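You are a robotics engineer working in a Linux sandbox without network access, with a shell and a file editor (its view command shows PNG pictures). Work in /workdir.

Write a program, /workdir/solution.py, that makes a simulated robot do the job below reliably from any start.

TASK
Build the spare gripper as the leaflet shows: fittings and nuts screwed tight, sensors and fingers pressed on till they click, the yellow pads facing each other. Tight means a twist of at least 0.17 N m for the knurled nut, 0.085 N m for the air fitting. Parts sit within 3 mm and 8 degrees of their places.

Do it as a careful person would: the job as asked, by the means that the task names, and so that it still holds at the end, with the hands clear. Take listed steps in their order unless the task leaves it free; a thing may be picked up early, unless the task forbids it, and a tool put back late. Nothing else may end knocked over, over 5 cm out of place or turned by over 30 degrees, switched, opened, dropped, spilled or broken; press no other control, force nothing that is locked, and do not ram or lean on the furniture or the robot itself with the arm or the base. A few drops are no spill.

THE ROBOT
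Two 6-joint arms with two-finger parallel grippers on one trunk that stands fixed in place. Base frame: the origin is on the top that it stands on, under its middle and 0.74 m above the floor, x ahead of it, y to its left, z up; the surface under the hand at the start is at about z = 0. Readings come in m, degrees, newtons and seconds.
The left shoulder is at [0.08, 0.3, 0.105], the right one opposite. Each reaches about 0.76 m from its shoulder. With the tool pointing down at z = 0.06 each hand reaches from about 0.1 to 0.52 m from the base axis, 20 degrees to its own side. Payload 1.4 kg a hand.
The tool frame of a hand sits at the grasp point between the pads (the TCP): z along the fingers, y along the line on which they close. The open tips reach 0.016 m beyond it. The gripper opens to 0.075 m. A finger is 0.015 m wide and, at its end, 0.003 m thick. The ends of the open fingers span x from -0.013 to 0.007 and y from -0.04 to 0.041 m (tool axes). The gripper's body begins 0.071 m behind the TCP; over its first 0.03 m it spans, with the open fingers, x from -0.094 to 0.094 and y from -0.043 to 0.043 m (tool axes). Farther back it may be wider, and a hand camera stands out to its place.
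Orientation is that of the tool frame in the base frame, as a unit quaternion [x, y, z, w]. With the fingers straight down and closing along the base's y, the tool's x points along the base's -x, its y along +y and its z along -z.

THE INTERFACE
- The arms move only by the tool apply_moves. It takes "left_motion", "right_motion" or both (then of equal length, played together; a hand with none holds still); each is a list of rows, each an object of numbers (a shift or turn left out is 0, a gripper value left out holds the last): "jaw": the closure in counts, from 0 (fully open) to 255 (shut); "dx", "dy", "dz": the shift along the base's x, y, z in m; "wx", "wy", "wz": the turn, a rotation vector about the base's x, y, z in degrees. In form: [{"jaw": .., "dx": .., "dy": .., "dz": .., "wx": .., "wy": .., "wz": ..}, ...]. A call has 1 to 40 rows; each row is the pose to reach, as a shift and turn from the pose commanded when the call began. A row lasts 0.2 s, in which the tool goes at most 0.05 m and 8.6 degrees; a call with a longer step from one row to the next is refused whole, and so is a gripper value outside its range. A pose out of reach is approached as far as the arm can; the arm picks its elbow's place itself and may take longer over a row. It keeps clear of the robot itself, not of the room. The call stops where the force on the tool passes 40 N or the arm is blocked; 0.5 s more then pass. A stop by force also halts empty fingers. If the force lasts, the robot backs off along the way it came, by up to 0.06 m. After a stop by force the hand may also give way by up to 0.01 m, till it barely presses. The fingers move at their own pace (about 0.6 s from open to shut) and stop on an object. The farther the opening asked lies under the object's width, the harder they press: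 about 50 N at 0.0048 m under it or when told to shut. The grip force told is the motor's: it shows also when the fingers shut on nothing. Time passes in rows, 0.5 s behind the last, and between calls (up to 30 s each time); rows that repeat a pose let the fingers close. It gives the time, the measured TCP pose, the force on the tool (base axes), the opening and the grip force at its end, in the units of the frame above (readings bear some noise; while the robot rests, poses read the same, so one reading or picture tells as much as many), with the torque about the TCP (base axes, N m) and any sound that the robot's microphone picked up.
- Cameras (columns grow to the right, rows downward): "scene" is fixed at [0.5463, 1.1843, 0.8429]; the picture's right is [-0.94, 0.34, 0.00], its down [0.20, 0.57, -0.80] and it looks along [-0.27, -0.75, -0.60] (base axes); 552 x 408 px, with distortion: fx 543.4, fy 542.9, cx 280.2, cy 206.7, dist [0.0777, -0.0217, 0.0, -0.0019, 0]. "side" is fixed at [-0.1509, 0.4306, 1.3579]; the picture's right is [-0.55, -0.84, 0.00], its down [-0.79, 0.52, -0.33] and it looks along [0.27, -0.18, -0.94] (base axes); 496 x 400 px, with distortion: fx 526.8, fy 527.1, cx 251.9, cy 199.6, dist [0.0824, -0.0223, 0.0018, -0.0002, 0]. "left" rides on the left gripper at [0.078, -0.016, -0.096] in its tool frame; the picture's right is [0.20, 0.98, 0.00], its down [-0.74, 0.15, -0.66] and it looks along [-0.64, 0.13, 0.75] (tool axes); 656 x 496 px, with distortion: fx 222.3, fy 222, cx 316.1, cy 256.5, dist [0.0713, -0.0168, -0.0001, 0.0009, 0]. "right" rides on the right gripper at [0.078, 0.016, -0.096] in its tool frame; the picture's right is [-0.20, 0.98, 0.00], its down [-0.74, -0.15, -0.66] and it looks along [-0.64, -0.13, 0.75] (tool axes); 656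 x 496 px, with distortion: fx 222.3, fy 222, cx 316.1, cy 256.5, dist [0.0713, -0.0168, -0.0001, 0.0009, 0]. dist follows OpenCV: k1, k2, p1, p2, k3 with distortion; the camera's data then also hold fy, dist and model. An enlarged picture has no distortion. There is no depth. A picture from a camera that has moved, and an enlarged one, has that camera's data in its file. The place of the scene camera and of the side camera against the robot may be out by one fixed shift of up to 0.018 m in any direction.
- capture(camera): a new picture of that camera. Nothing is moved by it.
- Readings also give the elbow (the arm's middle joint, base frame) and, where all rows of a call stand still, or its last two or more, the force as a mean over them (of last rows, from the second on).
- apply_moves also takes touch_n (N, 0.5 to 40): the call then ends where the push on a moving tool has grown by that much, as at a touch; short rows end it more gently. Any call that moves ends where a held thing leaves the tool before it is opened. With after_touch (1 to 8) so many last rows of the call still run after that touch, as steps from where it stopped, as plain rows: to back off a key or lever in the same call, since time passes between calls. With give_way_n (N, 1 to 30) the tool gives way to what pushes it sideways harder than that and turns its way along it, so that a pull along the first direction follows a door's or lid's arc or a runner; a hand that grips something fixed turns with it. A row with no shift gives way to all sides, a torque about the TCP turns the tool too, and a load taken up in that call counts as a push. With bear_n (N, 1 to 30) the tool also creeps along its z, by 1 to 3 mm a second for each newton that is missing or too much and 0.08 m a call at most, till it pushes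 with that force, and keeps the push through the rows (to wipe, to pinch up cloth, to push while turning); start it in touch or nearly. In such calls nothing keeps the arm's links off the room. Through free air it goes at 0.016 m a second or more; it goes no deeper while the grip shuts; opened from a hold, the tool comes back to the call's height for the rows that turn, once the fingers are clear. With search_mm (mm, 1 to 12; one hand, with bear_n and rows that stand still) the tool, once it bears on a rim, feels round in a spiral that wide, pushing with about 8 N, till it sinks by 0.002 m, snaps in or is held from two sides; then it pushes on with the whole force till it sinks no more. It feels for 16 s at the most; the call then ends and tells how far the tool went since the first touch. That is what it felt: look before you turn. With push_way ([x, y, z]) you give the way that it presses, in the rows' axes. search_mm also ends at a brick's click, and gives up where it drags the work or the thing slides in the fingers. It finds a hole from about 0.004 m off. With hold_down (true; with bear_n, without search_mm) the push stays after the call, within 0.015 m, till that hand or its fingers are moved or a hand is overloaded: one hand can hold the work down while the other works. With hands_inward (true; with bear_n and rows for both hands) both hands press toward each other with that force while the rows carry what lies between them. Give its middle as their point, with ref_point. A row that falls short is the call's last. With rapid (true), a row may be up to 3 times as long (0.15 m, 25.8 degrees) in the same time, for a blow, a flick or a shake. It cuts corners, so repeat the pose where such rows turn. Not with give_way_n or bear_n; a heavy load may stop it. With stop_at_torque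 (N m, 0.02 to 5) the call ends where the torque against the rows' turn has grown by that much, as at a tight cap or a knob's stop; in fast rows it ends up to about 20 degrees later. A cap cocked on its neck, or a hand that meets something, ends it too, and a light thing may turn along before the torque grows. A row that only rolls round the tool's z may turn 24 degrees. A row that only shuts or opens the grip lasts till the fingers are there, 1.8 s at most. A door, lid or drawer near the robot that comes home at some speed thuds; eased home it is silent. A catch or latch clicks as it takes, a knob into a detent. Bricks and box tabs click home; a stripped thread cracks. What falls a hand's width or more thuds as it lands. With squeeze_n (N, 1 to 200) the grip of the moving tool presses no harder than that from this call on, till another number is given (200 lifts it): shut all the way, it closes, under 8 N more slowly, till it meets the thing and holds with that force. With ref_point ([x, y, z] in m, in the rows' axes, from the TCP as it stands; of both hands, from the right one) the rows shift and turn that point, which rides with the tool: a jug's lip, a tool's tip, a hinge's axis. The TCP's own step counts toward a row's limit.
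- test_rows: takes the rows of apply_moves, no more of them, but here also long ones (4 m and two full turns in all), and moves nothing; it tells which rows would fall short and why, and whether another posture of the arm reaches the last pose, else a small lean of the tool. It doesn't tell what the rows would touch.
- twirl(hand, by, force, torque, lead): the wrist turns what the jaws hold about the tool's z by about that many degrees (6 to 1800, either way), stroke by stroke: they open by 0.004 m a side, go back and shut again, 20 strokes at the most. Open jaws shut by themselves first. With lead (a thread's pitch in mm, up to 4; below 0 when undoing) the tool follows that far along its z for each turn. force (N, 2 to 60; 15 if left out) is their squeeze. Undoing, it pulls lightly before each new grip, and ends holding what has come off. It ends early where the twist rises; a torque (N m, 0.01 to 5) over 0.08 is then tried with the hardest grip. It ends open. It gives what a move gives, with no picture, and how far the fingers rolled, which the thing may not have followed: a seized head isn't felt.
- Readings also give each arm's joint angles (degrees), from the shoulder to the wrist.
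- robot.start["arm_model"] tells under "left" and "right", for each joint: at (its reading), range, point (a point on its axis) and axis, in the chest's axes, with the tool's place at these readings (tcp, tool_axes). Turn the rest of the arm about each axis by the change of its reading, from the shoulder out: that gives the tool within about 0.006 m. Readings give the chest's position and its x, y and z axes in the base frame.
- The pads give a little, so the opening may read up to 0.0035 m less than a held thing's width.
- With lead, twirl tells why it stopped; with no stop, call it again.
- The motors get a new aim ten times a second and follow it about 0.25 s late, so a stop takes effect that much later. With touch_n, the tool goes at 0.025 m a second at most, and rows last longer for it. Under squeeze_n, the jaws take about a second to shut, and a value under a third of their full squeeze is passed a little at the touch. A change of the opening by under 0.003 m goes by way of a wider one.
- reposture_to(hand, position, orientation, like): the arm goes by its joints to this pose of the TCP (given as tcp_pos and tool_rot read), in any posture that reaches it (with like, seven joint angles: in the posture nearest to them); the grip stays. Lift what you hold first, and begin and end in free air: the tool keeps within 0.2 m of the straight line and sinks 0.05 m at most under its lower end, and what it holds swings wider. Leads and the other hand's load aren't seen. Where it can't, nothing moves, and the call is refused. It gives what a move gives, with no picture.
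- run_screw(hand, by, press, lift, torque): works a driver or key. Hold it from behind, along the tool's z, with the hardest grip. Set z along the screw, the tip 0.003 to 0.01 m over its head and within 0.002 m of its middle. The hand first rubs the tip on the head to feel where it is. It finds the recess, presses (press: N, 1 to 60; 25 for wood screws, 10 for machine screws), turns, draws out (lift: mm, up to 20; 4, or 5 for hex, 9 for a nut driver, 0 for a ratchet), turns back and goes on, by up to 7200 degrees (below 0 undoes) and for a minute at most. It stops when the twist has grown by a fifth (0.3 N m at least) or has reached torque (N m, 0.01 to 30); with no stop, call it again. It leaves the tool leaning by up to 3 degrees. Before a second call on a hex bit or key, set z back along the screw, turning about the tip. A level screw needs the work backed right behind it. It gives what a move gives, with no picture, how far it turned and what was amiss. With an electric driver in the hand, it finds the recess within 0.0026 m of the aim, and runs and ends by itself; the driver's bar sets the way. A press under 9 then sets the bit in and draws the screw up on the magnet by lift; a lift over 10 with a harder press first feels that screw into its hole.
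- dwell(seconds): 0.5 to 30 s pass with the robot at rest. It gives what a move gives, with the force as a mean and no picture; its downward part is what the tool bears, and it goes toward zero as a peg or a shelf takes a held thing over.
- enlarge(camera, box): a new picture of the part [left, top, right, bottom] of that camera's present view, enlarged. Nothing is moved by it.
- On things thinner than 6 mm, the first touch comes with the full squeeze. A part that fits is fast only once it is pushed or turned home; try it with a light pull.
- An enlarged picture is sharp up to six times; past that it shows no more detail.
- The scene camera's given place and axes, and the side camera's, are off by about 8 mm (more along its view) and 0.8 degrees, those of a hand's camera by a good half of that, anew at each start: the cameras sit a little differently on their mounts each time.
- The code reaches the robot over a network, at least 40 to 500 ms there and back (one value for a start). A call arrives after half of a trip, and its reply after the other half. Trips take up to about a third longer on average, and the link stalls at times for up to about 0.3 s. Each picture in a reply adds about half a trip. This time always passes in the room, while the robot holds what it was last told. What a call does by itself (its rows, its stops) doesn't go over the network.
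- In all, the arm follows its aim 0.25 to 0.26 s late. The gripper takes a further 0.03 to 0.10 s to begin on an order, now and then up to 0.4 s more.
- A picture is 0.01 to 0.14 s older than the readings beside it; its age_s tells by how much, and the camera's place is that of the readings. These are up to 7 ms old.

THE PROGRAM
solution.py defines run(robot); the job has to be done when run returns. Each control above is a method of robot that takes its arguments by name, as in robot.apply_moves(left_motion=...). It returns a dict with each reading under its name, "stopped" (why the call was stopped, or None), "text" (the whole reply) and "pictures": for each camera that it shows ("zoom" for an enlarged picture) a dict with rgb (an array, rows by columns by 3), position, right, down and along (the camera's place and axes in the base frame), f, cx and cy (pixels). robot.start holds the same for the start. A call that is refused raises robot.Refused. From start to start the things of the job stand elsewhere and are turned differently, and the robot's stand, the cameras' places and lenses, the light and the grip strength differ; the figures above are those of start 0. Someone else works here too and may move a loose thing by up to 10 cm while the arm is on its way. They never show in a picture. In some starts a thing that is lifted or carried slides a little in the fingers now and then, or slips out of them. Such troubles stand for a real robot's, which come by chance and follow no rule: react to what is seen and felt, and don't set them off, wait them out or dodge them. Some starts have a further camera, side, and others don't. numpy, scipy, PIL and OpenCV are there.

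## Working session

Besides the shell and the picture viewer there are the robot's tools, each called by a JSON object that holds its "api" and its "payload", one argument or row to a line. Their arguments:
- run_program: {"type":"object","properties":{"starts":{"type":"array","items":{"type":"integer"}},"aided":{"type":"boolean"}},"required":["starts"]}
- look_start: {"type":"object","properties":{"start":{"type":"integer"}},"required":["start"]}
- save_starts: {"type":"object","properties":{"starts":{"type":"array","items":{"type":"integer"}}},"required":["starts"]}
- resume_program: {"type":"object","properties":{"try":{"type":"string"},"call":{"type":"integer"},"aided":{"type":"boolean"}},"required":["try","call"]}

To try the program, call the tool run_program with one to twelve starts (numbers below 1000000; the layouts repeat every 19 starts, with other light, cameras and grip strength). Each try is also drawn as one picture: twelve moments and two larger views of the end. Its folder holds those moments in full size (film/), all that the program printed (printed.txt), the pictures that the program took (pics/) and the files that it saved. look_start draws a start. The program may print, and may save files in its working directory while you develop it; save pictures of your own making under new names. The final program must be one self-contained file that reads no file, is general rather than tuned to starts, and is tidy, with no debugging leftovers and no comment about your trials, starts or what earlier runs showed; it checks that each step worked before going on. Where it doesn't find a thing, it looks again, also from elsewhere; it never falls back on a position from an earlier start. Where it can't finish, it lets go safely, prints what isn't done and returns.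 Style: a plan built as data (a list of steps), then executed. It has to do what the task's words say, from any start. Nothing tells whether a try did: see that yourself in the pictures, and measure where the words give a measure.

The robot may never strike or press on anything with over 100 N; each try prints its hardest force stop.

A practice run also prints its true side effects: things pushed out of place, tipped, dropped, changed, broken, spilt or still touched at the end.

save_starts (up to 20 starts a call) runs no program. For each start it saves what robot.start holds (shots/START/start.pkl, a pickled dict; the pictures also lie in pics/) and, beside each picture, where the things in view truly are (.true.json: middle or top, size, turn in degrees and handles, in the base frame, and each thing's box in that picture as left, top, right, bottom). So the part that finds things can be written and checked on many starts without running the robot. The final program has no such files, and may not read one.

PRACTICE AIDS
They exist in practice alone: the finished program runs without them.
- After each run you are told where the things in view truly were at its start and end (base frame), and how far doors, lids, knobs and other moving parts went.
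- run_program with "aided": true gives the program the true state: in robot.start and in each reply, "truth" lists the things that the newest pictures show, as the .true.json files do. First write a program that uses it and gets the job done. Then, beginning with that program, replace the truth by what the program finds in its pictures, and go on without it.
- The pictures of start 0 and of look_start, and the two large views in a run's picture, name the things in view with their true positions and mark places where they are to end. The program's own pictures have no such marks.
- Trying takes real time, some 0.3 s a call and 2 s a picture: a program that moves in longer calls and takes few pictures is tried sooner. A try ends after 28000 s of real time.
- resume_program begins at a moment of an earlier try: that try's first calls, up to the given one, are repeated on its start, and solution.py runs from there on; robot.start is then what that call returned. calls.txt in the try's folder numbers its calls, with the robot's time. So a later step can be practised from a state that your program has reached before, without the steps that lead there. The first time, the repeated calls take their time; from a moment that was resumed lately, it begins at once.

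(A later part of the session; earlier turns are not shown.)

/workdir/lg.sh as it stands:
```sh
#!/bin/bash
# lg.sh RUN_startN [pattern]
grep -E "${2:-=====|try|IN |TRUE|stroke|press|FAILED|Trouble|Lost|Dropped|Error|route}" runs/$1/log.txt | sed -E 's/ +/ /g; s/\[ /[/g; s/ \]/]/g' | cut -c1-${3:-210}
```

{"api": "run_program", "payload": {
  "starts": [210,211,212,213,214,215],
  "aided": true
}}

```text
start 210: the program ran to its end; ended at 1863 s after 1141 calls; force stops 0; side effects: none; picture: runs/034_start210/film.png
truly, at the start (base frame, m): gripper housing middle [0.39, 0.03, 0.03], turned -179.0 degrees; pinion middle [0.513, -0.206, 0.013], turned 94.0 degrees; gripper cover middle [0.483, 0.229, 0.016], turned -82.0 degrees; toothed jaw middle [0.436, 0.379, 0.018], turned -129.0 degrees; dowel pin middle [0.478, -0.073, 0.014], turned -164.0 degrees; toothed jaw middle [0.3, 0.21, 0.018], turned -108.0 degrees; dowel pin middle [0.315, -0.268, 0.014], turned -79.0 degrees; gripper finger middle [0.203, 0.01, 0.034], turned 5.0 degrees; knurled nut middle [0.324, -0.379, 0.009], turned -79.0 degrees; air fitting middle [0.277, -0.325, 0.018], turned -46.0 degrees; jaw sensor middle [0.401, -0.073, 0.024], turned 116.0 degrees; gripper finger middle [0.231, 0.224, 0.034], turned -139.0 degrees; knurled nut middle [0.261, -0.086, 0.009], turned 161.0 degrees; air fitting middle [0.243, -0.238, 0.018], turned 84.0 degrees; jaw sensor middle [0.382, -0.156, 0.024], turned -24.0 degrees; pin holder middle [0.403, -0.27, 0.013], turned -90.0 degrees
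truly, at the end (base frame, m): gripper housing middle [0.387, 0.033, 0.03], turned -178.0 degrees; pinion middle [0.387, 0.031, 0.039], turned -74.0 degrees; gripper cover middle [0.386, 0.032, 0.042], turned 2.0 degrees; toothed jaw middle [0.376, 0.014, 0.044], turned 2.0 degrees; dowel pin middle [0.458, 0.015, 0.04], turned 114.0 degrees; toothed jaw middle [0.396, 0.048, 0.044], turned -178.0 degrees; dowel pin middle [0.315, 0.047, 0.04], turned -107.0 degrees; gripper finger middle [0.351, 0.022, 0.082], turned 2.0 degrees; knurled nut middle [0.457, 0.047, 0.055], turned 14.0 degrees; air fitting middle [0.36, 0.084, 0.048], turned 114.0 degrees; jaw sensor middle [0.414, -0.02, 0.044], turned 42.0 degrees; gripper finger middle [0.42, 0.04, 0.082], turned -179.0 degrees; knurled nut middle [0.316, 0.015, 0.055], turned -131.0 degrees; air fitting middle [0.41, 0.086, 0.048], turned -23.0 degrees; jaw sensor middle [0.364, -0.022, 0.044], turned -68.0 degrees; heat sink middle [0.283, 0.458, 0.027], turned -86.0 degrees

start 211: the program ran to its end; ended at 2434 s after 1466 calls; force stops 0; side effects: none; picture: runs/034_start211/film.png
truly, at the start (base frame, m): gripper housing middle [0.276, 0.004, 0.03], turned 73.0 degrees; pinion middle [0.405, -0.069, 0.013], turned 113.0 degrees; gripper cover middle [0.405, 0.227, 0.016], turned -85.0 degrees; toothed jaw middle [0.197, 0.245, 0.018], turned 4.0 degrees; dowel pin middle [0.174, -0.221, 0.014], turned -32.0 degrees; toothed jaw middle [0.457, 0.39, 0.018], turned 141.0 degrees; dowel pin middle [0.363, -0.371, 0.014], turned 20.0 degrees; gripper finger middle [0.239, 0.156, 0.034], turned 162.0 degrees; knurled nut middle [0.307, -0.135, 0.009], turned 35.0 degrees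; air fitting middle [0.304, -0.191, 0.018], turned 103.0 degrees; jaw sensor middle [0.263, -0.267, 0.024], turned -92.0 degrees; gripper finger middle [0.304, 0.294, 0.034], turned -160.0 degrees; knurled nut middle [0.587, -0.25, 0.009], turned -50.0 degrees; air fitting middle [0.195, -0.32, 0.018], turned 110.0 degrees; jaw sensor middle [0.311, -0.308, 0.024], turned -47.0 degrees; pin holder middle [0.4, -0.304, 0.013], turned -110.0 degrees
truly, at the end (base frame, m): gripper housing middle [0.276, 0.005, 0.03], turned 72.0 degrees; gripper cover middle [0.274, 0.005, 0.042], turned -108.0 degrees; toothed jaw middle [0.261, 0.021, 0.044], turned -108.0 degrees; dowel pin middle [0.313, 0.068, 0.04], turned 147.0 degrees; toothed jaw middle [0.287, -0.01, 0.044], turned 72.0 degrees; gripper finger middle [0.271, -0.03, 0.082], turned 72.0 degrees; knurled nut middle [0.282, 0.078, 0.055], turned -21.0 degrees; air fitting middle [0.333, 0.013, 0.048], turned 180.0 degrees; jaw sensor middle [0.217, -0.002, 0.044], turned 76.0 degrees; gripper finger middle [0.375, 0.324, 0.011], turned 103.0 degrees; knurled nut middle [0.266, -0.066, 0.055], turned -90.0 degrees; air fitting middle [0.318, -0.034, 0.048], turned -87.0 degrees; jaw sensor middle [0.232, 0.045, 0.044], turned -38.0 degrees; heat sink middle [0.283, 0.458, 0.027], turned -86.0 degrees; pin holder middle [0.4, -0.304, 0.013], turned -110.0 degrees; thumb nut middle [0.363, 0.458, 0.009], turned -90.0 degrees

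start 212: the program ran to its end; ended at 2759 s after 1587 calls; force stops 1, the hardest at 49 N; side effects: none; picture: runs/034_start212/film.png
truly, at the start (base frame, m): gripper housing middle [0.336, -0.096, 0.03], turned -95.0 degrees; pinion middle [0.397, 0.062, 0.013], turned 70.0 degrees; gripper cover middle [0.375, 0.179, 0.016], turned -109.0 degrees; toothed jaw middle [0.216, 0.017, 0.018], turned -67.0 degrees; dowel pin middle [0.475, -0.073, 0.014], turned -149.0 degrees; toothed jaw middle [0.462, 0.337, 0.018], turned 178.0 degrees; dowel pin middle [0.421, -0.395, 0.014], turned 22.0 degrees; gripper finger middle [0.091, 0.105, 0.034], turned -115.0 degrees; knurled nut middle [0.073, -0.125, 0.009], turned -49.0 degrees; air fitting middle [0.193, -0.081, 0.018], turned 42.0 degrees; jaw sensor middle [0.454, -0.157, 0.024], turned -93.0 degrees; gripper finger middle [0.211, 0.328, 0.034], turned 54.0 degrees; knurled nut middle [0.22, -0.181, 0.009], turned 113.0 degrees; air fitting middle [0.452, -0.198, 0.018], turned 162.0 degrees; jaw sensor middle [0.165, -0.158, 0.024], turned -130.0 degrees; pin holder middle [0.353, -0.27, 0.013], turned -90.0 degrees
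truly, at the end (base frame, m): gripper housing middle [0.336, -0.095, 0.03], turned -93.0 degrees; pinion middle [0.338, -0.095, 0.039], turned 6.0 degrees; gripper cover middle [0.338, -0.095, 0.042], turned -93.0 degrees; toothed jaw middle [0.321, -0.084, 0.044], turned -93.0 degrees; dowel pin middle [0.36, -0.025, 0.04], turned -77.0 degrees; toothed jaw middle [0.355, -0.106, 0.044], turned 87.0 degrees; dowel pin middle [0.316, -0.165, 0.04], turned 49.0 degrees; gripper finger middle [0.332, -0.06, 0.082], turned -94.0 degrees; knurled nut middle [0.328, -0.024, 0.055], turned 12.0 degrees; air fitting middle [0.283, -0.118, 0.048], turned 47.0 degrees; jaw sensor middle [0.391, -0.073, 0.044], turned -164.0 degrees; gripper finger middle [0.204, 0.226, 0.008], turned 158.0 degrees; knurled nut middle [0.348, -0.167, 0.055], turned 134.0 degrees; air fitting middle [0.285, -0.068, 0.048], turned 90.0 degrees; jaw sensor middle [0.389, -0.123, 0.044], turned -118.0 degrees; heat sink middle [0.233, 0.458, 0.027], turned -86.0 degrees

start 213: the program ran to its end; ended at 2014 s after 1201 calls; force stops 0; side effects: none; picture: runs/034_start213/film.png
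truly, at the start (base frame, m): gripper housing middle [0.294, -0.209, 0.03], turned 169.0 degrees; pinion middle [0.349, -0.095, 0.013], turned 176.0 degrees; gripper cover middle [0.33, 0.067, 0.016], turned -93.0 degrees; toothed jaw middle [0.19, -0.01, 0.018], turned -123.0 degrees; dowel pin middle [0.38, -0.325, 0.014], turned 123.0 degrees; toothed jaw middle [0.235, 0.182, 0.018], turned 32.0 degrees; dowel pin middle [0.251, -0.53, 0.014], turned 62.0 degrees; gripper finger middle [0.094, -0.064, 0.034], turned -51.0 degrees; knurled nut middle [0.387, -0.367, 0.009], turned -61.0 degrees; air fitting middle [0.169, -0.385, 0.018], turned 62.0 degrees; jaw sensor middle [0.105, -0.465, 0.024], turned -45.0 degrees; gripper finger middle [0.32, 0.194, 0.034], turned -127.0 degrees; knurled nut middle [0.151, -0.267, 0.009], turned -161.0 degrees; air fitting middle [0.144, -0.19, 0.018], turned -47.0 degrees; jaw sensor middle [0.217, -0.386, 0.024], turned -74.0 degrees; orange load plug middle [0.348, 0.309, 0.028], turned 0.0 degrees
truly, at the end (base frame, m): gripper housing middle [0.292, -0.209, 0.03], turned 168.0 degrees; pinion middle [0.291, -0.211, 0.039], turned 134.0 degrees; gripper cover middle [0.291, -0.211, 0.042], turned 167.0 degrees; toothed jaw middle [0.304, -0.196, 0.044], turned 168.0 degrees; dowel pin middle [0.357, -0.244, 0.04], turned -64.0 degrees; toothed jaw middle [0.277, -0.226, 0.044], turned -12.0 degrees; dowel pin middle [0.225, -0.179, 0.04], turned 138.0 degrees; gripper finger middle [0.255, -0.212, 0.082], turned -12.0 degrees; knurled nut middle [0.219, -0.21, 0.055], turned 39.0 degrees; air fitting middle [0.278, -0.153, 0.048], turned -144.0 degrees; jaw sensor middle [0.305, -0.267, 0.044], turned 92.0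 degrees; gripper finger middle [0.326, -0.211, 0.082], turned 168.0 degrees; knurled nut middle [0.363, -0.212, 0.055], turned -127.0 degrees; air fitting middle [0.327, -0.163, 0.048], turned -176.0 degrees; jaw sensor middle [0.256, -0.257, 0.044], turned 5.0 degrees; heat sink middle [0.263, 0.38, 0.027], turned -87.0 degrees

start 214: the program ran to its end; ended at 2378 s after 1357 calls; force stops 0; side effects: none; picture: runs/034_start214/film.png
truly, at the start (base frame, m): gripper housing middle [0.381, 0.201, 0.03], turned 72.0 degrees; pinion middle [0.288, 0.37, 0.013], turned 158.0 degrees; gripper cover middle [0.457, 0.414, 0.016], turned -91.0 degrees; toothed jaw middle [0.212, 0.048, 0.018], turned 106.0 degrees; dowel pin middle [0.397, 0.018, 0.014], turned 152.0 degrees; toothed jaw middle [0.288, 0.445, 0.018], turned -133.0 degrees; dowel pin middle [0.489, -0.106, 0.014], turned 110.0 degrees; gripper finger middle [0.176, 0.326, 0.034], turned 69.0 degrees; knurled nut middle [0.342, -0.207, 0.009], turned 6.0 degrees; air fitting middle [0.26, -0.123, 0.018], turned -3.0 degrees; jaw sensor middle [0.453, 0.068, 0.024], turned 50.0 degrees; gripper finger middle [0.455, 0.551, 0.034], turned 121.0 degrees; knurled nut middle [0.336, 0.003, 0.009], turned 110.0 degrees; air fitting middle [0.3, -0.201, 0.018], turned -138.0 degrees; jaw sensor middle [0.323, -0.115, 0.024], turned -119.0 degrees; cover rest middle [0.457, 0.414, 0.006], turned -91.0 degrees
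truly, at the end (base frame, m): gripper housing middle [0.383, 0.2, 0.03], turned 73.0 degrees; pinion middle [0.38, 0.2, 0.039], turned -145.0 degrees; gripper cover middle [0.381, 0.199, 0.042], turned -107.0 degrees; toothed jaw middle [0.366, 0.214, 0.044], turned -107.0 degrees; dowel pin middle [0.419, 0.263, 0.04], turned -106.0 degrees; toothed jaw middle [0.394, 0.186, 0.044], turned 73.0 degrees; dowel pin middle [0.435, -0.055, 0.04], turned 124.0 degrees; gripper finger middle [0.377, 0.165, 0.082], turned 73.0 degrees; knurled nut middle [0.372, 0.129, 0.055], turned -72.0 degrees; air fitting middle [0.439, 0.208, 0.048], turned 1.0 degrees; jaw sensor middle [0.338, 0.24, 0.044], turned -29.0 degrees; gripper finger middle [0.481, 0.38, 0.037], turned 102.0 degrees; knurled nut middle [0.388, 0.272, 0.055], turned 155.0 degrees; air fitting middle [0.424, 0.16, 0.048], turned 48.0 degrees; jaw sensor middle [0.323, 0.192, 0.044], turned 8.0 degrees; cover rest middle [0.457, 0.414, 0.006], turned -91.0 degrees

start 215: the program ran to its end; ended at 1932 s after 1248 calls; force stops 0; side effects: none; picture: runs/034_start215/film.png
truly, at the start (base frame, m): gripper housing middle [0.361, -0.192, 0.03], turned -102.0 degrees; pinion middle [0.163, -0.325, 0.013], turned -131.0 degrees; gripper cover middle [0.459, 0.065, 0.016], turned -98.0 degrees; toothed jaw middle [0.261, 0.024, 0.018], turned -87.0 degrees; dowel pin middle [0.448, -0.357, 0.014], turned 8.0 degrees; toothed jaw middle [0.248, 0.171, 0.018], turned -133.0 degrees; dowel pin middle [0.268, -0.331, 0.014], turned -38.0 degrees; gripper finger middle [0.059, -0.073, 0.034], turned 69.0 degrees; knurled nut middle [0.327, -0.381, 0.009], turned 153.0 degrees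; air fitting middle [0.259, -0.408, 0.018], turned 170.0 degrees; jaw sensor middle [0.481, -0.411, 0.024], turned 3.0 degrees; gripper finger middle [0.172, -0.2, 0.034], turned -170.0 degrees; knurled nut middle [0.189, -0.455, 0.009], turned 101.0 degrees; air fitting middle [0.311, -0.522, 0.009], turned 111.0 degrees; jaw sensor middle [0.475, -0.231, 0.024], turned 174.0 degrees; yellow load plug middle [0.448, 0.297, 0.028], turned 0.0 degrees
truly, at the end (base frame, m): gripper housing middle [0.362, -0.192, 0.03], turned -101.0 degrees; pinion middle [0.364, -0.192, 0.039], turned 24.0 degrees; gripper cover middle [0.365, -0.193, 0.042], turned -101.0 degrees; toothed jaw middle [0.349, -0.18, 0.044], turned -101.0 degrees; dowel pin middle [0.395, -0.126, 0.04], turned 50.0 degrees; toothed jaw middle [0.379, -0.205, 0.044], turned 79.0 degrees; dowel pin middle [0.333, -0.259, 0.04], turned -19.0 degrees; gripper finger middle [0.365, -0.227, 0.082], turned 79.0 degrees; knurled nut middle [0.364, -0.265, 0.055], turned -169.0 degrees; air fitting middle [0.306, -0.207, 0.048], turned -139.0 degrees; jaw sensor middle [0.515, -0.348, 0.008], turned 76.0 degrees; gripper finger middle [0.363, -0.158, 0.082], turned -100.0 degrees; knurled nut middle [0.364, -0.12, 0.055], turned -99.0 degrees; air fitting middle [0.316, -0.158, 0.048], turned 99.0 degrees; jaw sensor middle [0.41, -0.227, 0.044], turned 117.0 degrees; heat sink middle [0.283, 0.33, 0.027], turned -93.0 degrees
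```

```bash
cd /workdir; for s in 210 211 212 213 214 215; do echo == $s; ./lg.sh 034_start$s 'INJECT now|FAILED|TROUBLE|INJECT drop|STOP' 190 | grep -v "has left the fingers in \['mount', 'fetch', 'approach', 'travel', 'swing'" | sed -E 's/\.0\b//g' | uniq -f2 -c | cut -c6-; done
```

```text
== 210
 1 [133 241s] STOP right stopped in row 9 (right hand): the torque grew by the amount asked; the commanded pose is now the measured one
 1 [148 262s] INJECT drop fitting 9 26 [279.82 -180.21 170.42]
 1 [151 265s] INJECT now [([389, 31, 30], -178, 0), ([362, 81, 48], 114, 0), ([269, -220, 9], 163, 90)]
 1 [151 265s] TROUBLE the fitting has left the fingers in ['mount', 'fetch', 'set_down', 'approach', 'travel', 'swing']
 1 [249 450s] STOP left stopped in row 5 (left hand): the torque grew by the amount asked; the commanded pose is now the measured one
 1 [267 474s] STOP right stopped in row 1 (right hand): the held thing left the tool; the commanded pose is now the measured one
 1 [450 724s] INJECT drop dowel 1 7 [476.88 -74.26 20.24]
 1 [453 726s] INJECT now [([389, 32, 30], -177, 0), ([461, -79, 5], 108, 90), ([317, 43, 40], -106, 0)]
 1 [692 1122s] STOP right stopped in row 3 (right hand): the torque grew by the amount asked; the commanded pose is now the measured one
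 1 [707 1143s] INJECT drop nut 5 17 [342.38 -326.27 55.93]
 1 [710 1145s] INJECT now [([387, 33, 30], -179, 0), ([338, -324, 9], -66, 0), ([316, 15, 55], -132, 0)]
 1 [710 1145s] TROUBLE the nut has left the fingers in ['mount', 'fetch', 'set_down', 'approach', 'travel', 'swing']
 1 [899 1443s] STOP left stopped in row 3 (left hand): the torque grew by the amount asked; the commanded pose is now the measured one
 1 [947 1505s] INJECT drop sensor 3 31 [355.09 -105.5 25.7]
 1 [950 1508s] INJECT now [([387, 34, 30], -178, 0), ([350, -105, 24], 116, 0), ([364, -22, 44], -68, 0)]
 1 [1013 1617s] INJECT drop finger 3 15 [230.77 223.13 43.65]
 1 [1016 1620s] INJECT now [([387, 33, 30], -178, 0), ([203, 10, 34], 5, 0), ([223, 235, 34], -154, 0)]
 1 [1089 1750s] INJECT drop finger 2 12 [198.25 17.68 40.25]
 1 [1092 1752s] INJECT now [([387, 33, 30], -178, 0), ([196, 19, 34], 20, 0), ([420, 40, 82], -179, 0)]
== 211
 1 [112 215s] STOP right stopped in row 16 (right hand): the torque grew by the amount asked; the commanded pose is now the measured one
 1 [128 237s] INJECT drop fitting 14 25 [304.5 -217.62 68.99]
 1 [131 239s] INJECT now [([276, 4, 30], 73, 0), ([333, 13, 48], -179, 0), ([306, -212, 18], -179, 0)]
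 1 [218 384s] STOP right stopped in row 3 (right hand): the torque grew by the amount asked; the commanded pose is now the measured one
 1 [384 587s] INJECT drop dowel 9 28 [357.37 -264.82 54.98]
 1 [387 589s] INJECT now [([276, 4, 30], 73, 0), ([312, 67, 40], 147, 0), ([343, -249, 5], 68, 90)]
 1 [414 636s] STOP right stopped in row 1 (right hand): the held thing left the tool; the commanded pose is now the measured one
 1 [414 636s] TROUBLE the dowel has left the fingers in ['mount', 'fetch', 'pick', 'line', 'shift', 'play']
 1 [443 695s] TROUBLE there is no clear way for the left arm in ['mount', 'fetch', 'pick', 'approach', 'travel']
 1 [653 951s] TROUBLE the cover doesn't go in in ['mount', 'fetch', 'lower']
 1 [833 1218s] STOP left stopped in row 4 (left hand): the torque grew by the amount asked; the commanded pose is now the measured one
 1 [850 1240s] INJECT drop nut 7 18 [501.21 -167.96 63.06]
 1 [853 1242s] INJECT now [([276, 5, 30], 72, 0), ([282, 78, 55], -21, 0), ([483, -179, 12], -50, 90)]
 1 [1025 1528s] STOP left stopped in row 9 (left hand): the torque grew by the amount asked; the commanded pose is now the measured one
 1 [1074 1596s] INJECT drop sensor 6 16 [280.89 -221.28 79.5]
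 1 [1077 1598s] INJECT now [([276, 5, 30], 72, 0), ([313, -219, 8], -95, 90), ([232, 45, 44], -38, 0)]
 1 [1172 1767s] INJECT drop finger 1 23 [305.47 298.88 24.14]
 1 [1175 1771s] INJECT now [([276, 5, 30], 72, 0), ([239, 156, 34], 162, 0), ([304, 294, 34], -162, 0)]
 1 [1251 1896s] INJECT drop finger 4 13 [305.11 297.64 74.95]
 1 [1254 1899s] INJECT now [([276, 5, 30], 72, 0), ([271, -30, 82], 72, 0), ([375, 324, 11], 103, 104)]
 3 [1270 1948s] TROUBLE the finger isn't where it was in ['mount', 'fetch', 'pick', 'see']
 1 [1464 2421s] FAILED Hopeless("the finger can't be found") ['run:2270', 'carry_out:2140', 'mount:2109', 'require:1482', 'search:1498']
== 212
 1 [125 268s] STOP right stopped in row 6 (right hand): the torque grew by the amount asked; the commanded pose is now the measured one
 1 [141 288s] INJECT drop fitting 1 25 [452.32 -202.16 20.43]
 1 [144 291s] INJECT now [([336, -96, 30], -95, 0), ([282, -117, 48], 45, 0), ([418, -205, 9], 102, 90)]
 1 [169 344s] STOP right right hand out of reach, approached as far as the arm can: row 29 (row 29: the arm would meet the other arm; short by 0.019 m and 0 degrees)
 1 [171 345s] STOP right right hand out of reach, approached as far as the arm can: row 1 (row 1: the arm would meet the other arm; short by 0.016 m and 0 degrees)
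 3 [172 346s] STOP right right hand out of reach, approached as far as the arm can: row 1 (row 1: the arm would meet the other arm; short by 0.012 m and 0 degrees)
 1 [174 348s] TROUBLE the right hand doesn't get to its place in ['mount', 'fetch', 'set_down', 'settle']
 1 [288 527s] STOP right stopped in row 3 (right hand): the torque grew by the amount asked; the commanded pose is now the measured one
 1 [348 598s] TROUBLE the first toothed jaw isn't seen in its place in ['mount', 'check']
 1 [451 727s] INJECT drop dowel 4 15 [470.41 -72.99 52.76]
 1 [454 729s] INJECT now [([336, -96, 30], -95, 0), ([446, -84, 5], 119, 90), ([314, -166, 40], 47, 0)]
 1 [669 1076s] STOP right stopped in row 7 (right hand): the torque grew by the amount asked; the commanded pose is now the measured one
 1 [684 1095s] INJECT drop nut 10 23 [180.51 -26.59 58.52]
 1 [687 1097s] INJECT now [([336, -96, 30], -94, 0), ([234, -9, 9], -152, 180), ([347, -168, 55], 132, 0)]
 1 [698 1116s] TROUBLE the nut isn't where it was in ['mount', 'fetch', 'pick', 'plan_route']
 1 [845 1309s] TROUBLE the second knurled nut doesn't go in in ['mount', 'fetch', 'lower']
 1 [1001 1482s] TROUBLE the nut isn't where it was in ['mount', 'screw', 'turn_back', '__init__']
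 1 [1015 1502s] TROUBLE the nut has left the fingers in ['mount', 'regrip']
 1 [1128 1815s] FAILED Hopeless("the nut can't be found") ['run:2270', 'carry_out:2140', 'mount:2109', 'require:1482', 'search:1498']
 1 [1177 1896s] INJECT drop sensor 3 9 [454.62 -162.51 45.14]
 1 [1180 1898s] INJECT now [([336, -96, 30], -94, 0), ([428, -82, 8], 133, 90), ([389, -125, 44], -120, 0)]
 1 [1258 2031s] STOP left left hand out of reach, approached as far as the arm can: row 1 (row 1: joint 4 at its end (1 is at the shoulder); short by 0.005 m and 2 degrees)
 1 [1263 2035s] STOP left left hand out of reach, approached as far as the arm can: row 1 (row 1: joint 4 at its end (1 is at the shoulder); short by 0.005 m and 1 degrees)
 1 [1271 2044s] STOP left left hand out of reach, approached as far as the arm can: row 1 (row 1: joint 4 at its end (1 is at the shoulder); short by 0.007 m and 1 degrees)
 2 [1272 2045s] STOP left left hand out of reach, approached as far as the arm can: row 1 (row 1: joint 4 at its end (1 is at the shoulder); short by 0.003 m and 1 degrees)
 2 [1277 2049s] STOP left left hand out of reach, approached as far as the arm can: row 1 (row 1: joint 4 at its end (1 is at the shoulder); short by 0.004 m and 1 degrees)
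 1 [1284 2059s] STOP left left hand out of reach, approached as far as the arm can: row 1 (row 1: the arm can't take that pose from this posture; short by 0 m and 5 degrees)
 1 [1291 2071s] STOP left stops so far: 1, the hardest at 49 N | stopped in row 1 (left hand): the force on the tool passed its limit at 49 N (the readings are from after the stop); the command
 1 [1293 2072s] TROUBLE the left hand doesn't get to its place in ['mount', 'fetch', 'pick', 'settle']
 1 [1308 2095s] INJECT drop finger 6 14 [159.16 85.41 77.69]
 1 [1311 2097s] INJECT now [([336, -95, 30], -93, 0), ([157, 84, 34], -110, 0), ([215, 326, 34], 55, 0)]
 1 [1378 2199s] INJECT drop finger 7 17 [268.64 258.43 42.56]
 1 [1381 2202s] INJECT now [([336, -95, 30], -93, 0), ([332, -60, 82], -94, 0), ([204, 226, 8], 158, 100)]
 1 [1381 2202s] TROUBLE the finger has left the fingers in ['mount', 'fetch', 'set_down', 'approach', 'travel', 'swing']
 5 [1393 2231s] TROUBLE the finger isn't where it was in ['mount', 'fetch', 'pick', 'plan_route']
 1 [1583 2739s] FAILED Hopeless("the finger can't be found") ['run:2270', 'carry_out:2140', 'mount:2109', 'require:1482', 'search:1498']
== 213
 1 [113 222s] STOP right stopped in row 6 (right hand): the torque grew by the amount asked; the commanded pose is now the measured one
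 1 [129 244s] INJECT drop fitting 6 19 [192.47 -144.33 55.85]
 1 [132 246s] INJECT now [([293, -209, 30], 170, 0), ([278, -154, 48], -142, 0), ([195, -159, 9], 32, 90)]
 1 [173 314s] TROUBLE there is no clear way for the right arm in ['mount', 'fetch', 'set_down', 'approach', 'travel']
 1 [209 364s] TROUBLE the fitting isn't where it was in ['mount', 'fetch', 'pick', 'see']
 1 [348 600s] STOP right stopped in row 3 (right hand): the torque grew by the amount asked; the commanded pose is now the measured one
 1 [514 805s] INJECT drop dowel 5 11 [374.16 -304.15 48.41]
 1 [517 807s] INJECT now [([292, -208, 30], 167, 0), ([383, -297, 5], 114, 90), ([226, -178, 40], 139, 0)]
 1 [741 1184s] STOP right stopped in row 5 (right hand): the torque grew by the amount asked; the commanded pose is now the measured one
 1 [756 1205s] TROUBLE there is no clear way for the right arm in ['mount', 'fetch', 'set_down', 'approach', 'travel']
 1 [759 1211s] INJECT drop nut 3 7 [152.9 -242.38 47.65]
 1 [762 1213s] INJECT now [([291, -209, 30], 168, 0), ([219, -210, 55], 39, 0), ([151, -240, 9], -162, 0)]
 1 [762 1213s] TROUBLE the nut has left the fingers in ['mount', 'put_aside', 'set_down', 'approach', 'travel', 'swing']
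 1 [907 1468s] STOP right stopped in row 8 (right hand): the torque grew by the amount asked; the commanded pose is now the measured one
 1 [979 1597s] INJECT drop sensor 9 19 [204.2 -437.29 51.74]
 1 [982 1600s] INJECT now [([292, -209, 30], 168, 0), ([208, -431, 24], 0, 0), ([256, -257, 44], 5, 0)]
 1 [1038 1702s] INJECT drop finger 2 26 [87.5 -67.24 42.84]
 1 [1041 1705s] INJECT now [([292, -209, 30], 168, 0), ([102, -112, 10], -48, 86), ([320, 194, 34], -127, 0)]
 1 [1106 1844s] INJECT drop finger 1 21 [77.93 -85.66 30.3]
 1 [1109 1847s] INJECT now [([292, -209, 30], 168, 0), ([101, -109, 10], -47, 86), ([326, -211, 82], 168, 0)]
 1 [1109 1847s] TROUBLE the finger has left the fingers in ['mount', 'fetch', 'set_down', 'approach', 'travel', 'swing']
== 214
 1 [121 228s] STOP left stopped in row 6 (left hand): the torque grew by the amount asked; the commanded pose is now the measured one
 1 [142 251s] INJECT drop fitting 5 15 [295.53 -172.55 56.27]
 1 [145 253s] INJECT now [([381, 201, 30], 72, 0), ([438, 209, 48], 0, 0), ([326, -128, 9], 107, 90)]
 1 [145 253s] TROUBLE the fitting has left the fingers in ['mount', 'fetch', 'set_down', 'approach', 'travel', 'swing']
 1 [266 440s] STOP left stopped in row 6 (left hand): the torque grew by the amount asked; the commanded pose is now the measured one
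 1 [396 582s] TROUBLE the dowel isn't where it was in ['mount', 'fetch', 'pick', 'see']
 1 [420 629s] STOP right right hand out of reach, approached as far as the arm can: row 1 (row 1: joint 4 at its end (1 is at the shoulder); short by 0.004 m and 1 degrees)
 1 [424 633s] STOP right right hand out of reach, approached as far as the arm can: row 1 (row 1: joint 4 at its end (1 is at the shoulder); short by 0.006 m and 0 degrees)
 1 [427 635s] INJECT drop dowel 5 15 [433.87 -53.29 52.52]
 1 [430 637s] INJECT now [([381, 201, 30], 72, 0), ([418, 264, 40], -106, 0), ([435, -55, 40], 124, 0)]
 1 [430 637s] TROUBLE the dowel has left the fingers in ['mount', 'fetch', 'set_down', 'approach', 'travel', 'swing']
 1 [431 638s] STOP right right hand out of reach, approached as far as the arm can: row 1 (row 1: joint 4 at its end (1 is at the shoulder); short by 0.006 m and 0 degrees)
 1 [616 1137s] FAILED Hopeless("the dowel can't be found") ['run:2270', 'carry_out:2140', 'mount:2109', 'require:1482', 'search:1498']
 1 [765 1342s] STOP left stopped in row 8 (left hand): the torque grew by the amount asked; the commanded pose is now the measured one
 1 [783 1362s] INJECT drop nut 8 16 [294.96 -135.5 61.23]
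 1 [786 1364s] INJECT now [([382, 201, 30], 71, 0), ([285, -149, 12], -40, 90), ([389, 273, 55], 153, 0)]
 1 [786 1364s] TROUBLE the nut has left the fingers in ['mount', 'fetch', 'set_down', 'approach', 'travel', 'swing']
 1 [803 1403s] TROUBLE the nut isn't where it was in ['mount', 'fetch', 'pick', 'see']
 1 [827 1459s] TROUBLE there is no clear way for the right arm in ['mount', 'fetch', 'set_down', 'approach', 'travel']
 1 [999 1709s] STOP left stopped in row 4 (left hand): the torque grew by the amount asked; the commanded pose is now the measured one
 1 [1036 1755s] TROUBLE the sensor isn't where it was in ['mount', 'fetch', 'pick', 'see']
 1 [1062 1815s] INJECT drop sensor 6 21 [295.53 -38.03 66.74]
 1 [1065 1817s] INJECT now [([383, 200, 30], 73, 0), ([338, 240, 44], -29, 0), ([283, 6, 8], -163, 90)]
 1 [1065 1817s] TROUBLE the sensor has left the fingers in ['mount', 'fetch', 'set_down', 'approach', 'travel', 'swing']
 1 [1141 1927s] INJECT drop finger 9 18 [473.88 382.72 78.13]
 1 [1144 1929s] INJECT now [([383, 200, 30], 73, 0), ([176, 326, 34], 69, 0), ([480, 381, 37], 103, 9)]
 2 [1174 2001s] TROUBLE the finger isn't where it was in ['mount', 'fetch', 'pick', 'see']
 1 [1355 2366s] FAILED Hopeless("the finger can't be found") ['run:2270', 'carry_out:2140', 'mount:2109', 'require:1482', 'search:1498']
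== 215
 1 [111 198s] STOP right stopped in row 5 (right hand): the torque grew by the amount asked; the commanded pose is now the measured one
 1 [126 215s] INJECT drop fitting 3 31 [322.59 -516.66 82.71]
 1 [129 217s] INJECT now [([361, -192, 30], -102, 0), ([305, -205, 48], -140, 0), ([311, -519, 9], 116, 90)]
 1 [129 217s] TROUBLE the fitting has left the fingers in ['mount', 'fetch', 'set_down', 'approach', 'travel', 'swing']
 1 [225 353s] STOP right stopped in row 6 (right hand): the torque grew by the amount asked; the commanded pose is now the measured one
 1 [395 535s] INJECT drop dowel 2 15 [452.59 -361.62 51.04]
 1 [398 537s] INJECT now [([361, -192, 30], -102, 0), ([451, -372, 5], -3, 90), ([331, -258, 40], -19, 0)]
 1 [658 894s] STOP right stopped in row 6 (right hand): the torque grew by the amount asked; the commanded pose is now the measured one
 1 [674 910s] INJECT drop nut 3 20 [188.89 -461.11 73.91]
 1 [677 913s] INJECT now [([361, -192, 30], -101, 0), ([364, -265, 55], -169, 0), ([191, -458, 9], 101, 0)]
 1 [802 1106s] STOP right stopped in row 5 (right hand): the torque grew by the amount asked; the commanded pose is now the measured one
 1 [851 1160s] INJECT drop sensor 10 32 [465.08 -340.78 78.87]
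 1 [854 1163s] INJECT now [([361, -192, 30], -101, 0), ([515, -349, 8], 76, 90), ([410, -227, 44], 117, 0)]
 1 [877 1200s] TROUBLE the fingers don't get down to the sensor in ['mount', 'fetch', 'pick']
 1 [881 1206s] TROUBLE the sensor isn't where it was in ['mount', 'fetch', 'pick', 'plan_route']
 1 [902 1245s] TROUBLE the right hand doesn't get to its place in ['mount', 'fetch', 'pick', 'settle']
 1 [904 1247s] TROUBLE the sensor isn't where it was in ['mount', 'fetch', 'pick', 'plan_route']
 1 [1021 1541s] FAILED Hopeless("the sensor can't be found") ['run:2270', 'carry_out:2140', 'mount:2109', 'require:1482', 'search:1498']
 1 [1036 1564s] INJECT drop finger 2 15 [177. -200.8 54.39]
 1 [1039 1566s] INJECT now [([362, -192, 30], -101, 0), ([59, -73, 34], 69, 0), ([175, -199, 34], -171, 0)]
 1 [1109 1678s] TROUBLE the finger isn't where it was in ['mount', 'fetch', 'pick', 'see']
 1 [1136 1747s] INJECT drop finger 11 22 [221.82 -90.52 159.25]
 1 [1139 1749s] INJECT now [([362, -192, 30], -101, 0), ([268, -92, 8], 44, 100), ([363, -158, 82], -100, 0)]
 1 [1174 1822s] TROUBLE the finger isn't where it was in ['mount', 'fetch', 'pick', 'see']
```

```bash
cd /workdir; cat > lr.sh <<'E'
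#!/bin/bash
# lr.sh RUN_startN from to [width]
awk -v a=$2 -v b=$3 '{n=substr($1,2)+0} n>=a && n<=b' runs/$1/log.txt | sed -E 's/ +/ /g; s/\[ /[/g; s/ \]/]/g' | cut -c1-${4:-170}
E
chmod +x lr.sh; ./lr.sh 034_start210 258 275; echo; ./lr.sh 034_start211 545 680 150 | grep -E "try|TROUBLE|route|CHECK|=====" ; echo; ./lr.sh 034_start212 1245 1300 130| grep -v STOP;  echo; ./lr.sh 034_start214 392 420; ./lr.sh 034_start214 1030 1050
```

```text
[261 467s] see pinion [-1.15 -0.84 2.23 0.06 -0.37 -0.13] 0.58 0.59
[262 469s] at grasp [-0.44 -0.91 -0.57 -0.15 0.25 -0.04] true [-0.8 -0.1] yaw 94.0 tilt 0
[263 470s] gripped p [513.1 -206.54 31.7] lag [-0.1 -0.7 1.3] f [-1.1 -0.4 0.4] tq [0. 0.01 0.02] w 12.3 g 52 
[266 472s] held 0.1 news [8.32 3.16 -1.45 3.02 1.38 -0.38] surprise 106.7 taken [0. 0. 0. 0. 0. 0.]
[266 472s] travel right 1 5.0 [389.26 29.94 98.19]
[267 474s] STOP right stopped in row 1 (right hand): the held thing left the tool; the commanded pose is now the measured one
[267 474s] TROUBLE the pinion has left the fingers in ['mount', 'fetch', 'approach', 'travel', 'swing', 'swing', 'play']
[269 476s] travel right 1 35.9 [491.79 -331.17 112.4]
[271 481s] travel right 1 34.7 [487.81 -218.69 122.09]
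[273 484s] travel right 1 44.4 [334.84 -217.42 115.05]
[275 487s] travel right 1 13.9 [225. -320. 165.]

[551 846s] try 1 settled [0.12 -0.1 -1.16] landed [0.09 0.22 13.74] end [-0.91 0.14 13.04 -0.87 0.86 0.05] f [0.4 -0.5 7.1] 
[559 855s] try 2 settled [0.2 -0.01 1.21] landed [-0.17 0.05 13.52] end [-0.17 0.05 13.52 -0.18 0.03 -0.11] f [0. -0.9 2.8] 
[567 863s] try 3 settled [-0.11 -0.06 -0.96] landed [-0.34 -0.7 13.14] end [-0.34 -0.7 13.14 0.02 -0.05 0.08] f [-1.2 1.4 1.1] 
[577 873s] try 4 settled [-0.4 0.39 -0.89] landed [0.11 -0.04 13.19] end [0.11 -0.04 13.19 0.15 0.05 -0.23] f [-0.6 -0.1 3.2] 
[583 879s] try 5 settled [-0.04 0.15 -0.35] landed [-0.42 -0.66 13.44] end [-0.42 -0.66 13.44 -0.14 -0.2 0.18] f [-0.9 2. 1.8] 
[593 890s] try 6 settled [0.23 0.21 -0.43] landed [0.07 -0.67 13.06] end [0.07 -0.67 13.06 -0.14 0.3 0.04] f [0.3 -2.6 2.1] 
[602 898s] try 7 settled [0.05 0.31 0.77] landed [-0.21 0.81 13.14] end [-0.21 0.81 13.14 0.22 -0.14 -0.03] f [-0.4 -0.2 2.2] 
[609 906s] try 8 settled [0.39 -0.37 -0.24] landed [-1.03 -0.49 13.26] end [-1.03 -0.49 13.26 0.13 -0.09 0.16] f [-1. -0.2 2.1] 
[618 915s] try 9 settled [0.41 0.82 -0.24] landed [0.11 -0.29 13.25] end [0.11 -0.29 13.25 0.27 -0.14 -0.06] f [-0.8 -0.5 1.9] 
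[626 923s] try 10 settled [-0.25 -0.15 0.03] landed [-0.9 0.36 13.48] end [-0.9 0.36 13.48 -0.23 -0.5 0.12] f [0.5 -0.9 1.5] 
[633 930s] try 11 settled [0.06 0.26 -1.07] landed [-0.5 -0.78 13.14] end [-0.5 -0.78 13.14 0.18 0.23 0.02] f [-1.3 0.4 1.5] 
[643 940s] try 12 settled [-0.43 1.37 -0.92] landed [0.24 0.37 13.] end [0.24 0.37 13. 0.24 -0.23 -0.16] f [-1.9 -1. 3.5] 
[653 951s] try 13 settled [0.42 -1.23 -0.84] landed [-0.84 0.24 13.41] end [-0.84 0.24 13.41 0.41 -0.3 0.17] f [-0.8 0.8 1.2] 
[653 951s] TROUBLE the cover doesn't go in in ['mount', 'fetch', 'lower']
[668 975s] route right 6.1 lean 0 None

[1246 2014s] held 0.47 news [0.41 0.47 -1.55 -0.52 -0.78 -0.06] surprise 4.2 taken [-0.09 0.4 -0.35 -0.24 -0.4 -0.11]
[1246 2014s] travel left 3 1.4 [394.6 -78.16 97.62]
[1248 2019s] housing [-1.92 -3.45 0.84 -0.37 0. -0.53] 0.68
[1248 2019s] held 0.67 news [1.09 0.11 -2.35 0.04 -0.72 0.] surprise 2.3 taken [0.1 0.2 -0.26 0.23 -0.15 0.11]
[1255 2027s] housing [-1.59 1.49 -0.23 0.57 0.56 0.02] 0.68
[1255 2027s] held 0.71 news [1.61 -0.07 -3.22 0.08 -1.01 0.01] surprise 3.1 taken [0.2 0.13 -0.27 0.28 -0.21 0.14]
[1255 2027s] range sensor -2.0 [3.25 1.42 16.1]
[1261 2033s] housing [1.51 0.88 0.31 0.1 0.24 0.15] 0.7
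[1261 2033s] held 0.69 news [1.55 -0.04 -2.89 0.12 -0.78 0.01] surprise 2.6 taken [0.28 0.13 -0.24 0.3 -0.09 0.14]
[1268 2041s] try 0 settled [2.31 -1.23 1.7] landed [-0.83 -1.62 16.51] end [-0.83 -1.62 16.51 0.43 -0.68 0.36] f [3.7 -3.9 2.3] 
[1273 2045s] housing [-0.86 -0.05 -0.37 -0.09 -0.02 -0.07] 0.7
[1273 2045s] held 0.69 news [1.06 0.22 -2.65 -0.15 -1.11 -0.02] surprise 3.0 taken [0.01 0.22 -0.26 0.21 -0.31 0.11]
[1281 2054s] try 1 settled [1.28 -0.99 2.8] landed [-0.94 -0.88 14.42] end [-0.82 -1.44 5.58 0.02 0.07 0.36] f [1.8 -1.7 1.4] 
[1282 2057s] press 8 [-1. 0.4 5.9] heard: snap
[1287 2061s] housing [-1.73 -0.37 3.13 -0.38 -0.88 0.17] 0.65
[1287 2061s] CHECK sensor [-0.3 0.25 0.4] 0.71 TRUE [0.1 0.7 0.] yaw -71 tilt 0 H [0.336, -0.096] -94.0
[1287 2061s] CHECKPOINT 12
[1287 2061s] ===== first finger cpu 338 drop
[1287 2061s] travel left 7 2.0 [206.78 330.8 84.93]
[1289 2068s] see finger [-2.39 1.98 -0.53 -0.17 0.63 0.33] 0.81 0.84
[1289 2068s] route left 3.6 lean 7 None
[1289 2068s] eased [0. 0. 0. 0. 0. 0.]
[1293 2072s] stuck [15.38 -3.7 -14.16 -1.18 -0.79 0.83] 0 [-5.7 2.1 20.5]
[1293 2072s] TROUBLE the left hand doesn't get to its place in ['mount', 'fetch', 'pick', 'settle']
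[1295 2075s] travel left 1 2.0 [225. 320. 165.]
[1296 2078s] travel right 4 0.4 [99.33 100.07 85.]
[1298 2083s] see finger [2.28 3.77 0.54 0.91 -0.63 0.35] 0.8 0.84
[1298 2083s] route right 3.6 lean 0 None
[1298 2083s] eased [0. 0. 0. 0. 0. 0.]

[393 575s] housing [-1.33 0.54 0.99 -0.15 0.14 0.09] 0.63
[393 575s] CHECK dowel [0.5 0.36 0.04] 0.55 TRUE [0.2 -0.2 0.] yaw -178 tilt 0 H [0.381, 0.201] 72.0
[393 575s] CHECKPOINT 6
[393 575s] ===== second dowel pin cpu 113 drop
[393 575s] travel left 1 5.8 [225. 320. 165.]
[394 578s] travel right 1 13.9 [484.69 -104.59 78.06]
[396 582s] see dowel [0.28 2.82 -0.3 0.28 0.06 0.02] 0.28 0.47
[396 582s] TROUBLE the dowel isn't where it was in ['mount', 'fetch', 'pick', 'see']
[398 584s] travel right 1 51.4 [466.59 -209.23 109.45]
[400 588s] travel right 1 49.3 [430.49 -98.28 123.87]
[402 590s] travel right 1 57.8 [526.36 -148.83 175.9]
[404 596s] travel right 1 14.1 [225. -320. 165.]
[405 600s] travel left 1 16.0 [444.01 5.9 162.88]
[407 604s] travel left 1 14.0 [225. 320. 165.]
[408 611s] travel right 1 15.2 [503.41 -114.34 101.7]
[410 616s] inspect dowel 0 (490, -103) -> 0 [488.93 -105. 17.19] proof 0.65 true [0.1 -1.] yaw 110.0 tilt 0
[410 616s] found dowel 0 [488.44 -103.69 14.] 0 0.65 true [0.6 -2.3] yaw 110.0 tilt 0
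[410 616s] travel right 1 16.6 [488.44 -103.69 79.]
[412 622s] see dowel [1.77 -0.26 0.92 0.59 0.13 -0.61] 0.45 0.55
[412 622s] route right 39.7 lean 0 [250. 60. 0.]
[412 622s] eased [2.9 -0.78 0. 0. 0. -0.]
[418 628s] see dowel [-1.38 0.53 1.5 -0.09 -0.12 -0.02] 0.48 0.61
[420 629s] STOP right right hand out of reach, approached as far as the arm can: row 1 (row 1: joint 4 at its end (1 is at the shoulder); short by 0.004 m and 1.0 degrees
[1034 1747s] housing [-2.16 -0.54 2.18 0.02 0.26 -0.08] 0.62
[1034 1747s] CHECK sensor [0.23 -0.12 0.67] 0.74 TRUE [0.1 0. 0.] yaw -102 tilt 0 H [0.383, 0.2] 73.0
[1034 1747s] CHECKPOINT 11
[1034 1747s] ===== second sensor cpu 364 drop
[1034 1747s] travel left 4 1.4 [323.71 -112.08 83.]
[1036 1755s] see sensor [-16.23 6.51 0.12 -0.01 -0.01 -0.] 0.0 0.01
[1036 1755s] TROUBLE the sensor isn't where it was in ['mount', 'fetch', 'pick', 'see']
[1038 1758s] travel left 1 14.0 [225. 320. 165.]
[1039 1766s] travel right 1 14.7 [334.73 -213.67 105.22]
[1041 1769s] travel right 1 34.3 [305.14 -97.31 93.05]
[1043 1772s] travel right 1 33.1 [194.18 -122.78 116.73]
[1045 1774s] travel right 1 14.1 [225. -320. 165.]
[1046 1777s] travel left 1 15.8 [316.52 -5.2 122.68]
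[1048 1780s] travel left 1 38.8 [361.6 -10.17 91.46]
[1050 1792s] inspect sensor 1 (314, -65) -> 1 [312.49 -64.9 6.5] proof 0.77 true [1.5 -3.1] yaw -169.0 tilt 90
[1050 1792s] found sensor 1 [312.51 -64.85 7.95] 100 0.77 true [1.5 -3.2] yaw -169.0 tilt 90
[1050 1792s] travel left 1 19.2 [310.49 -53.71 60.29]
```

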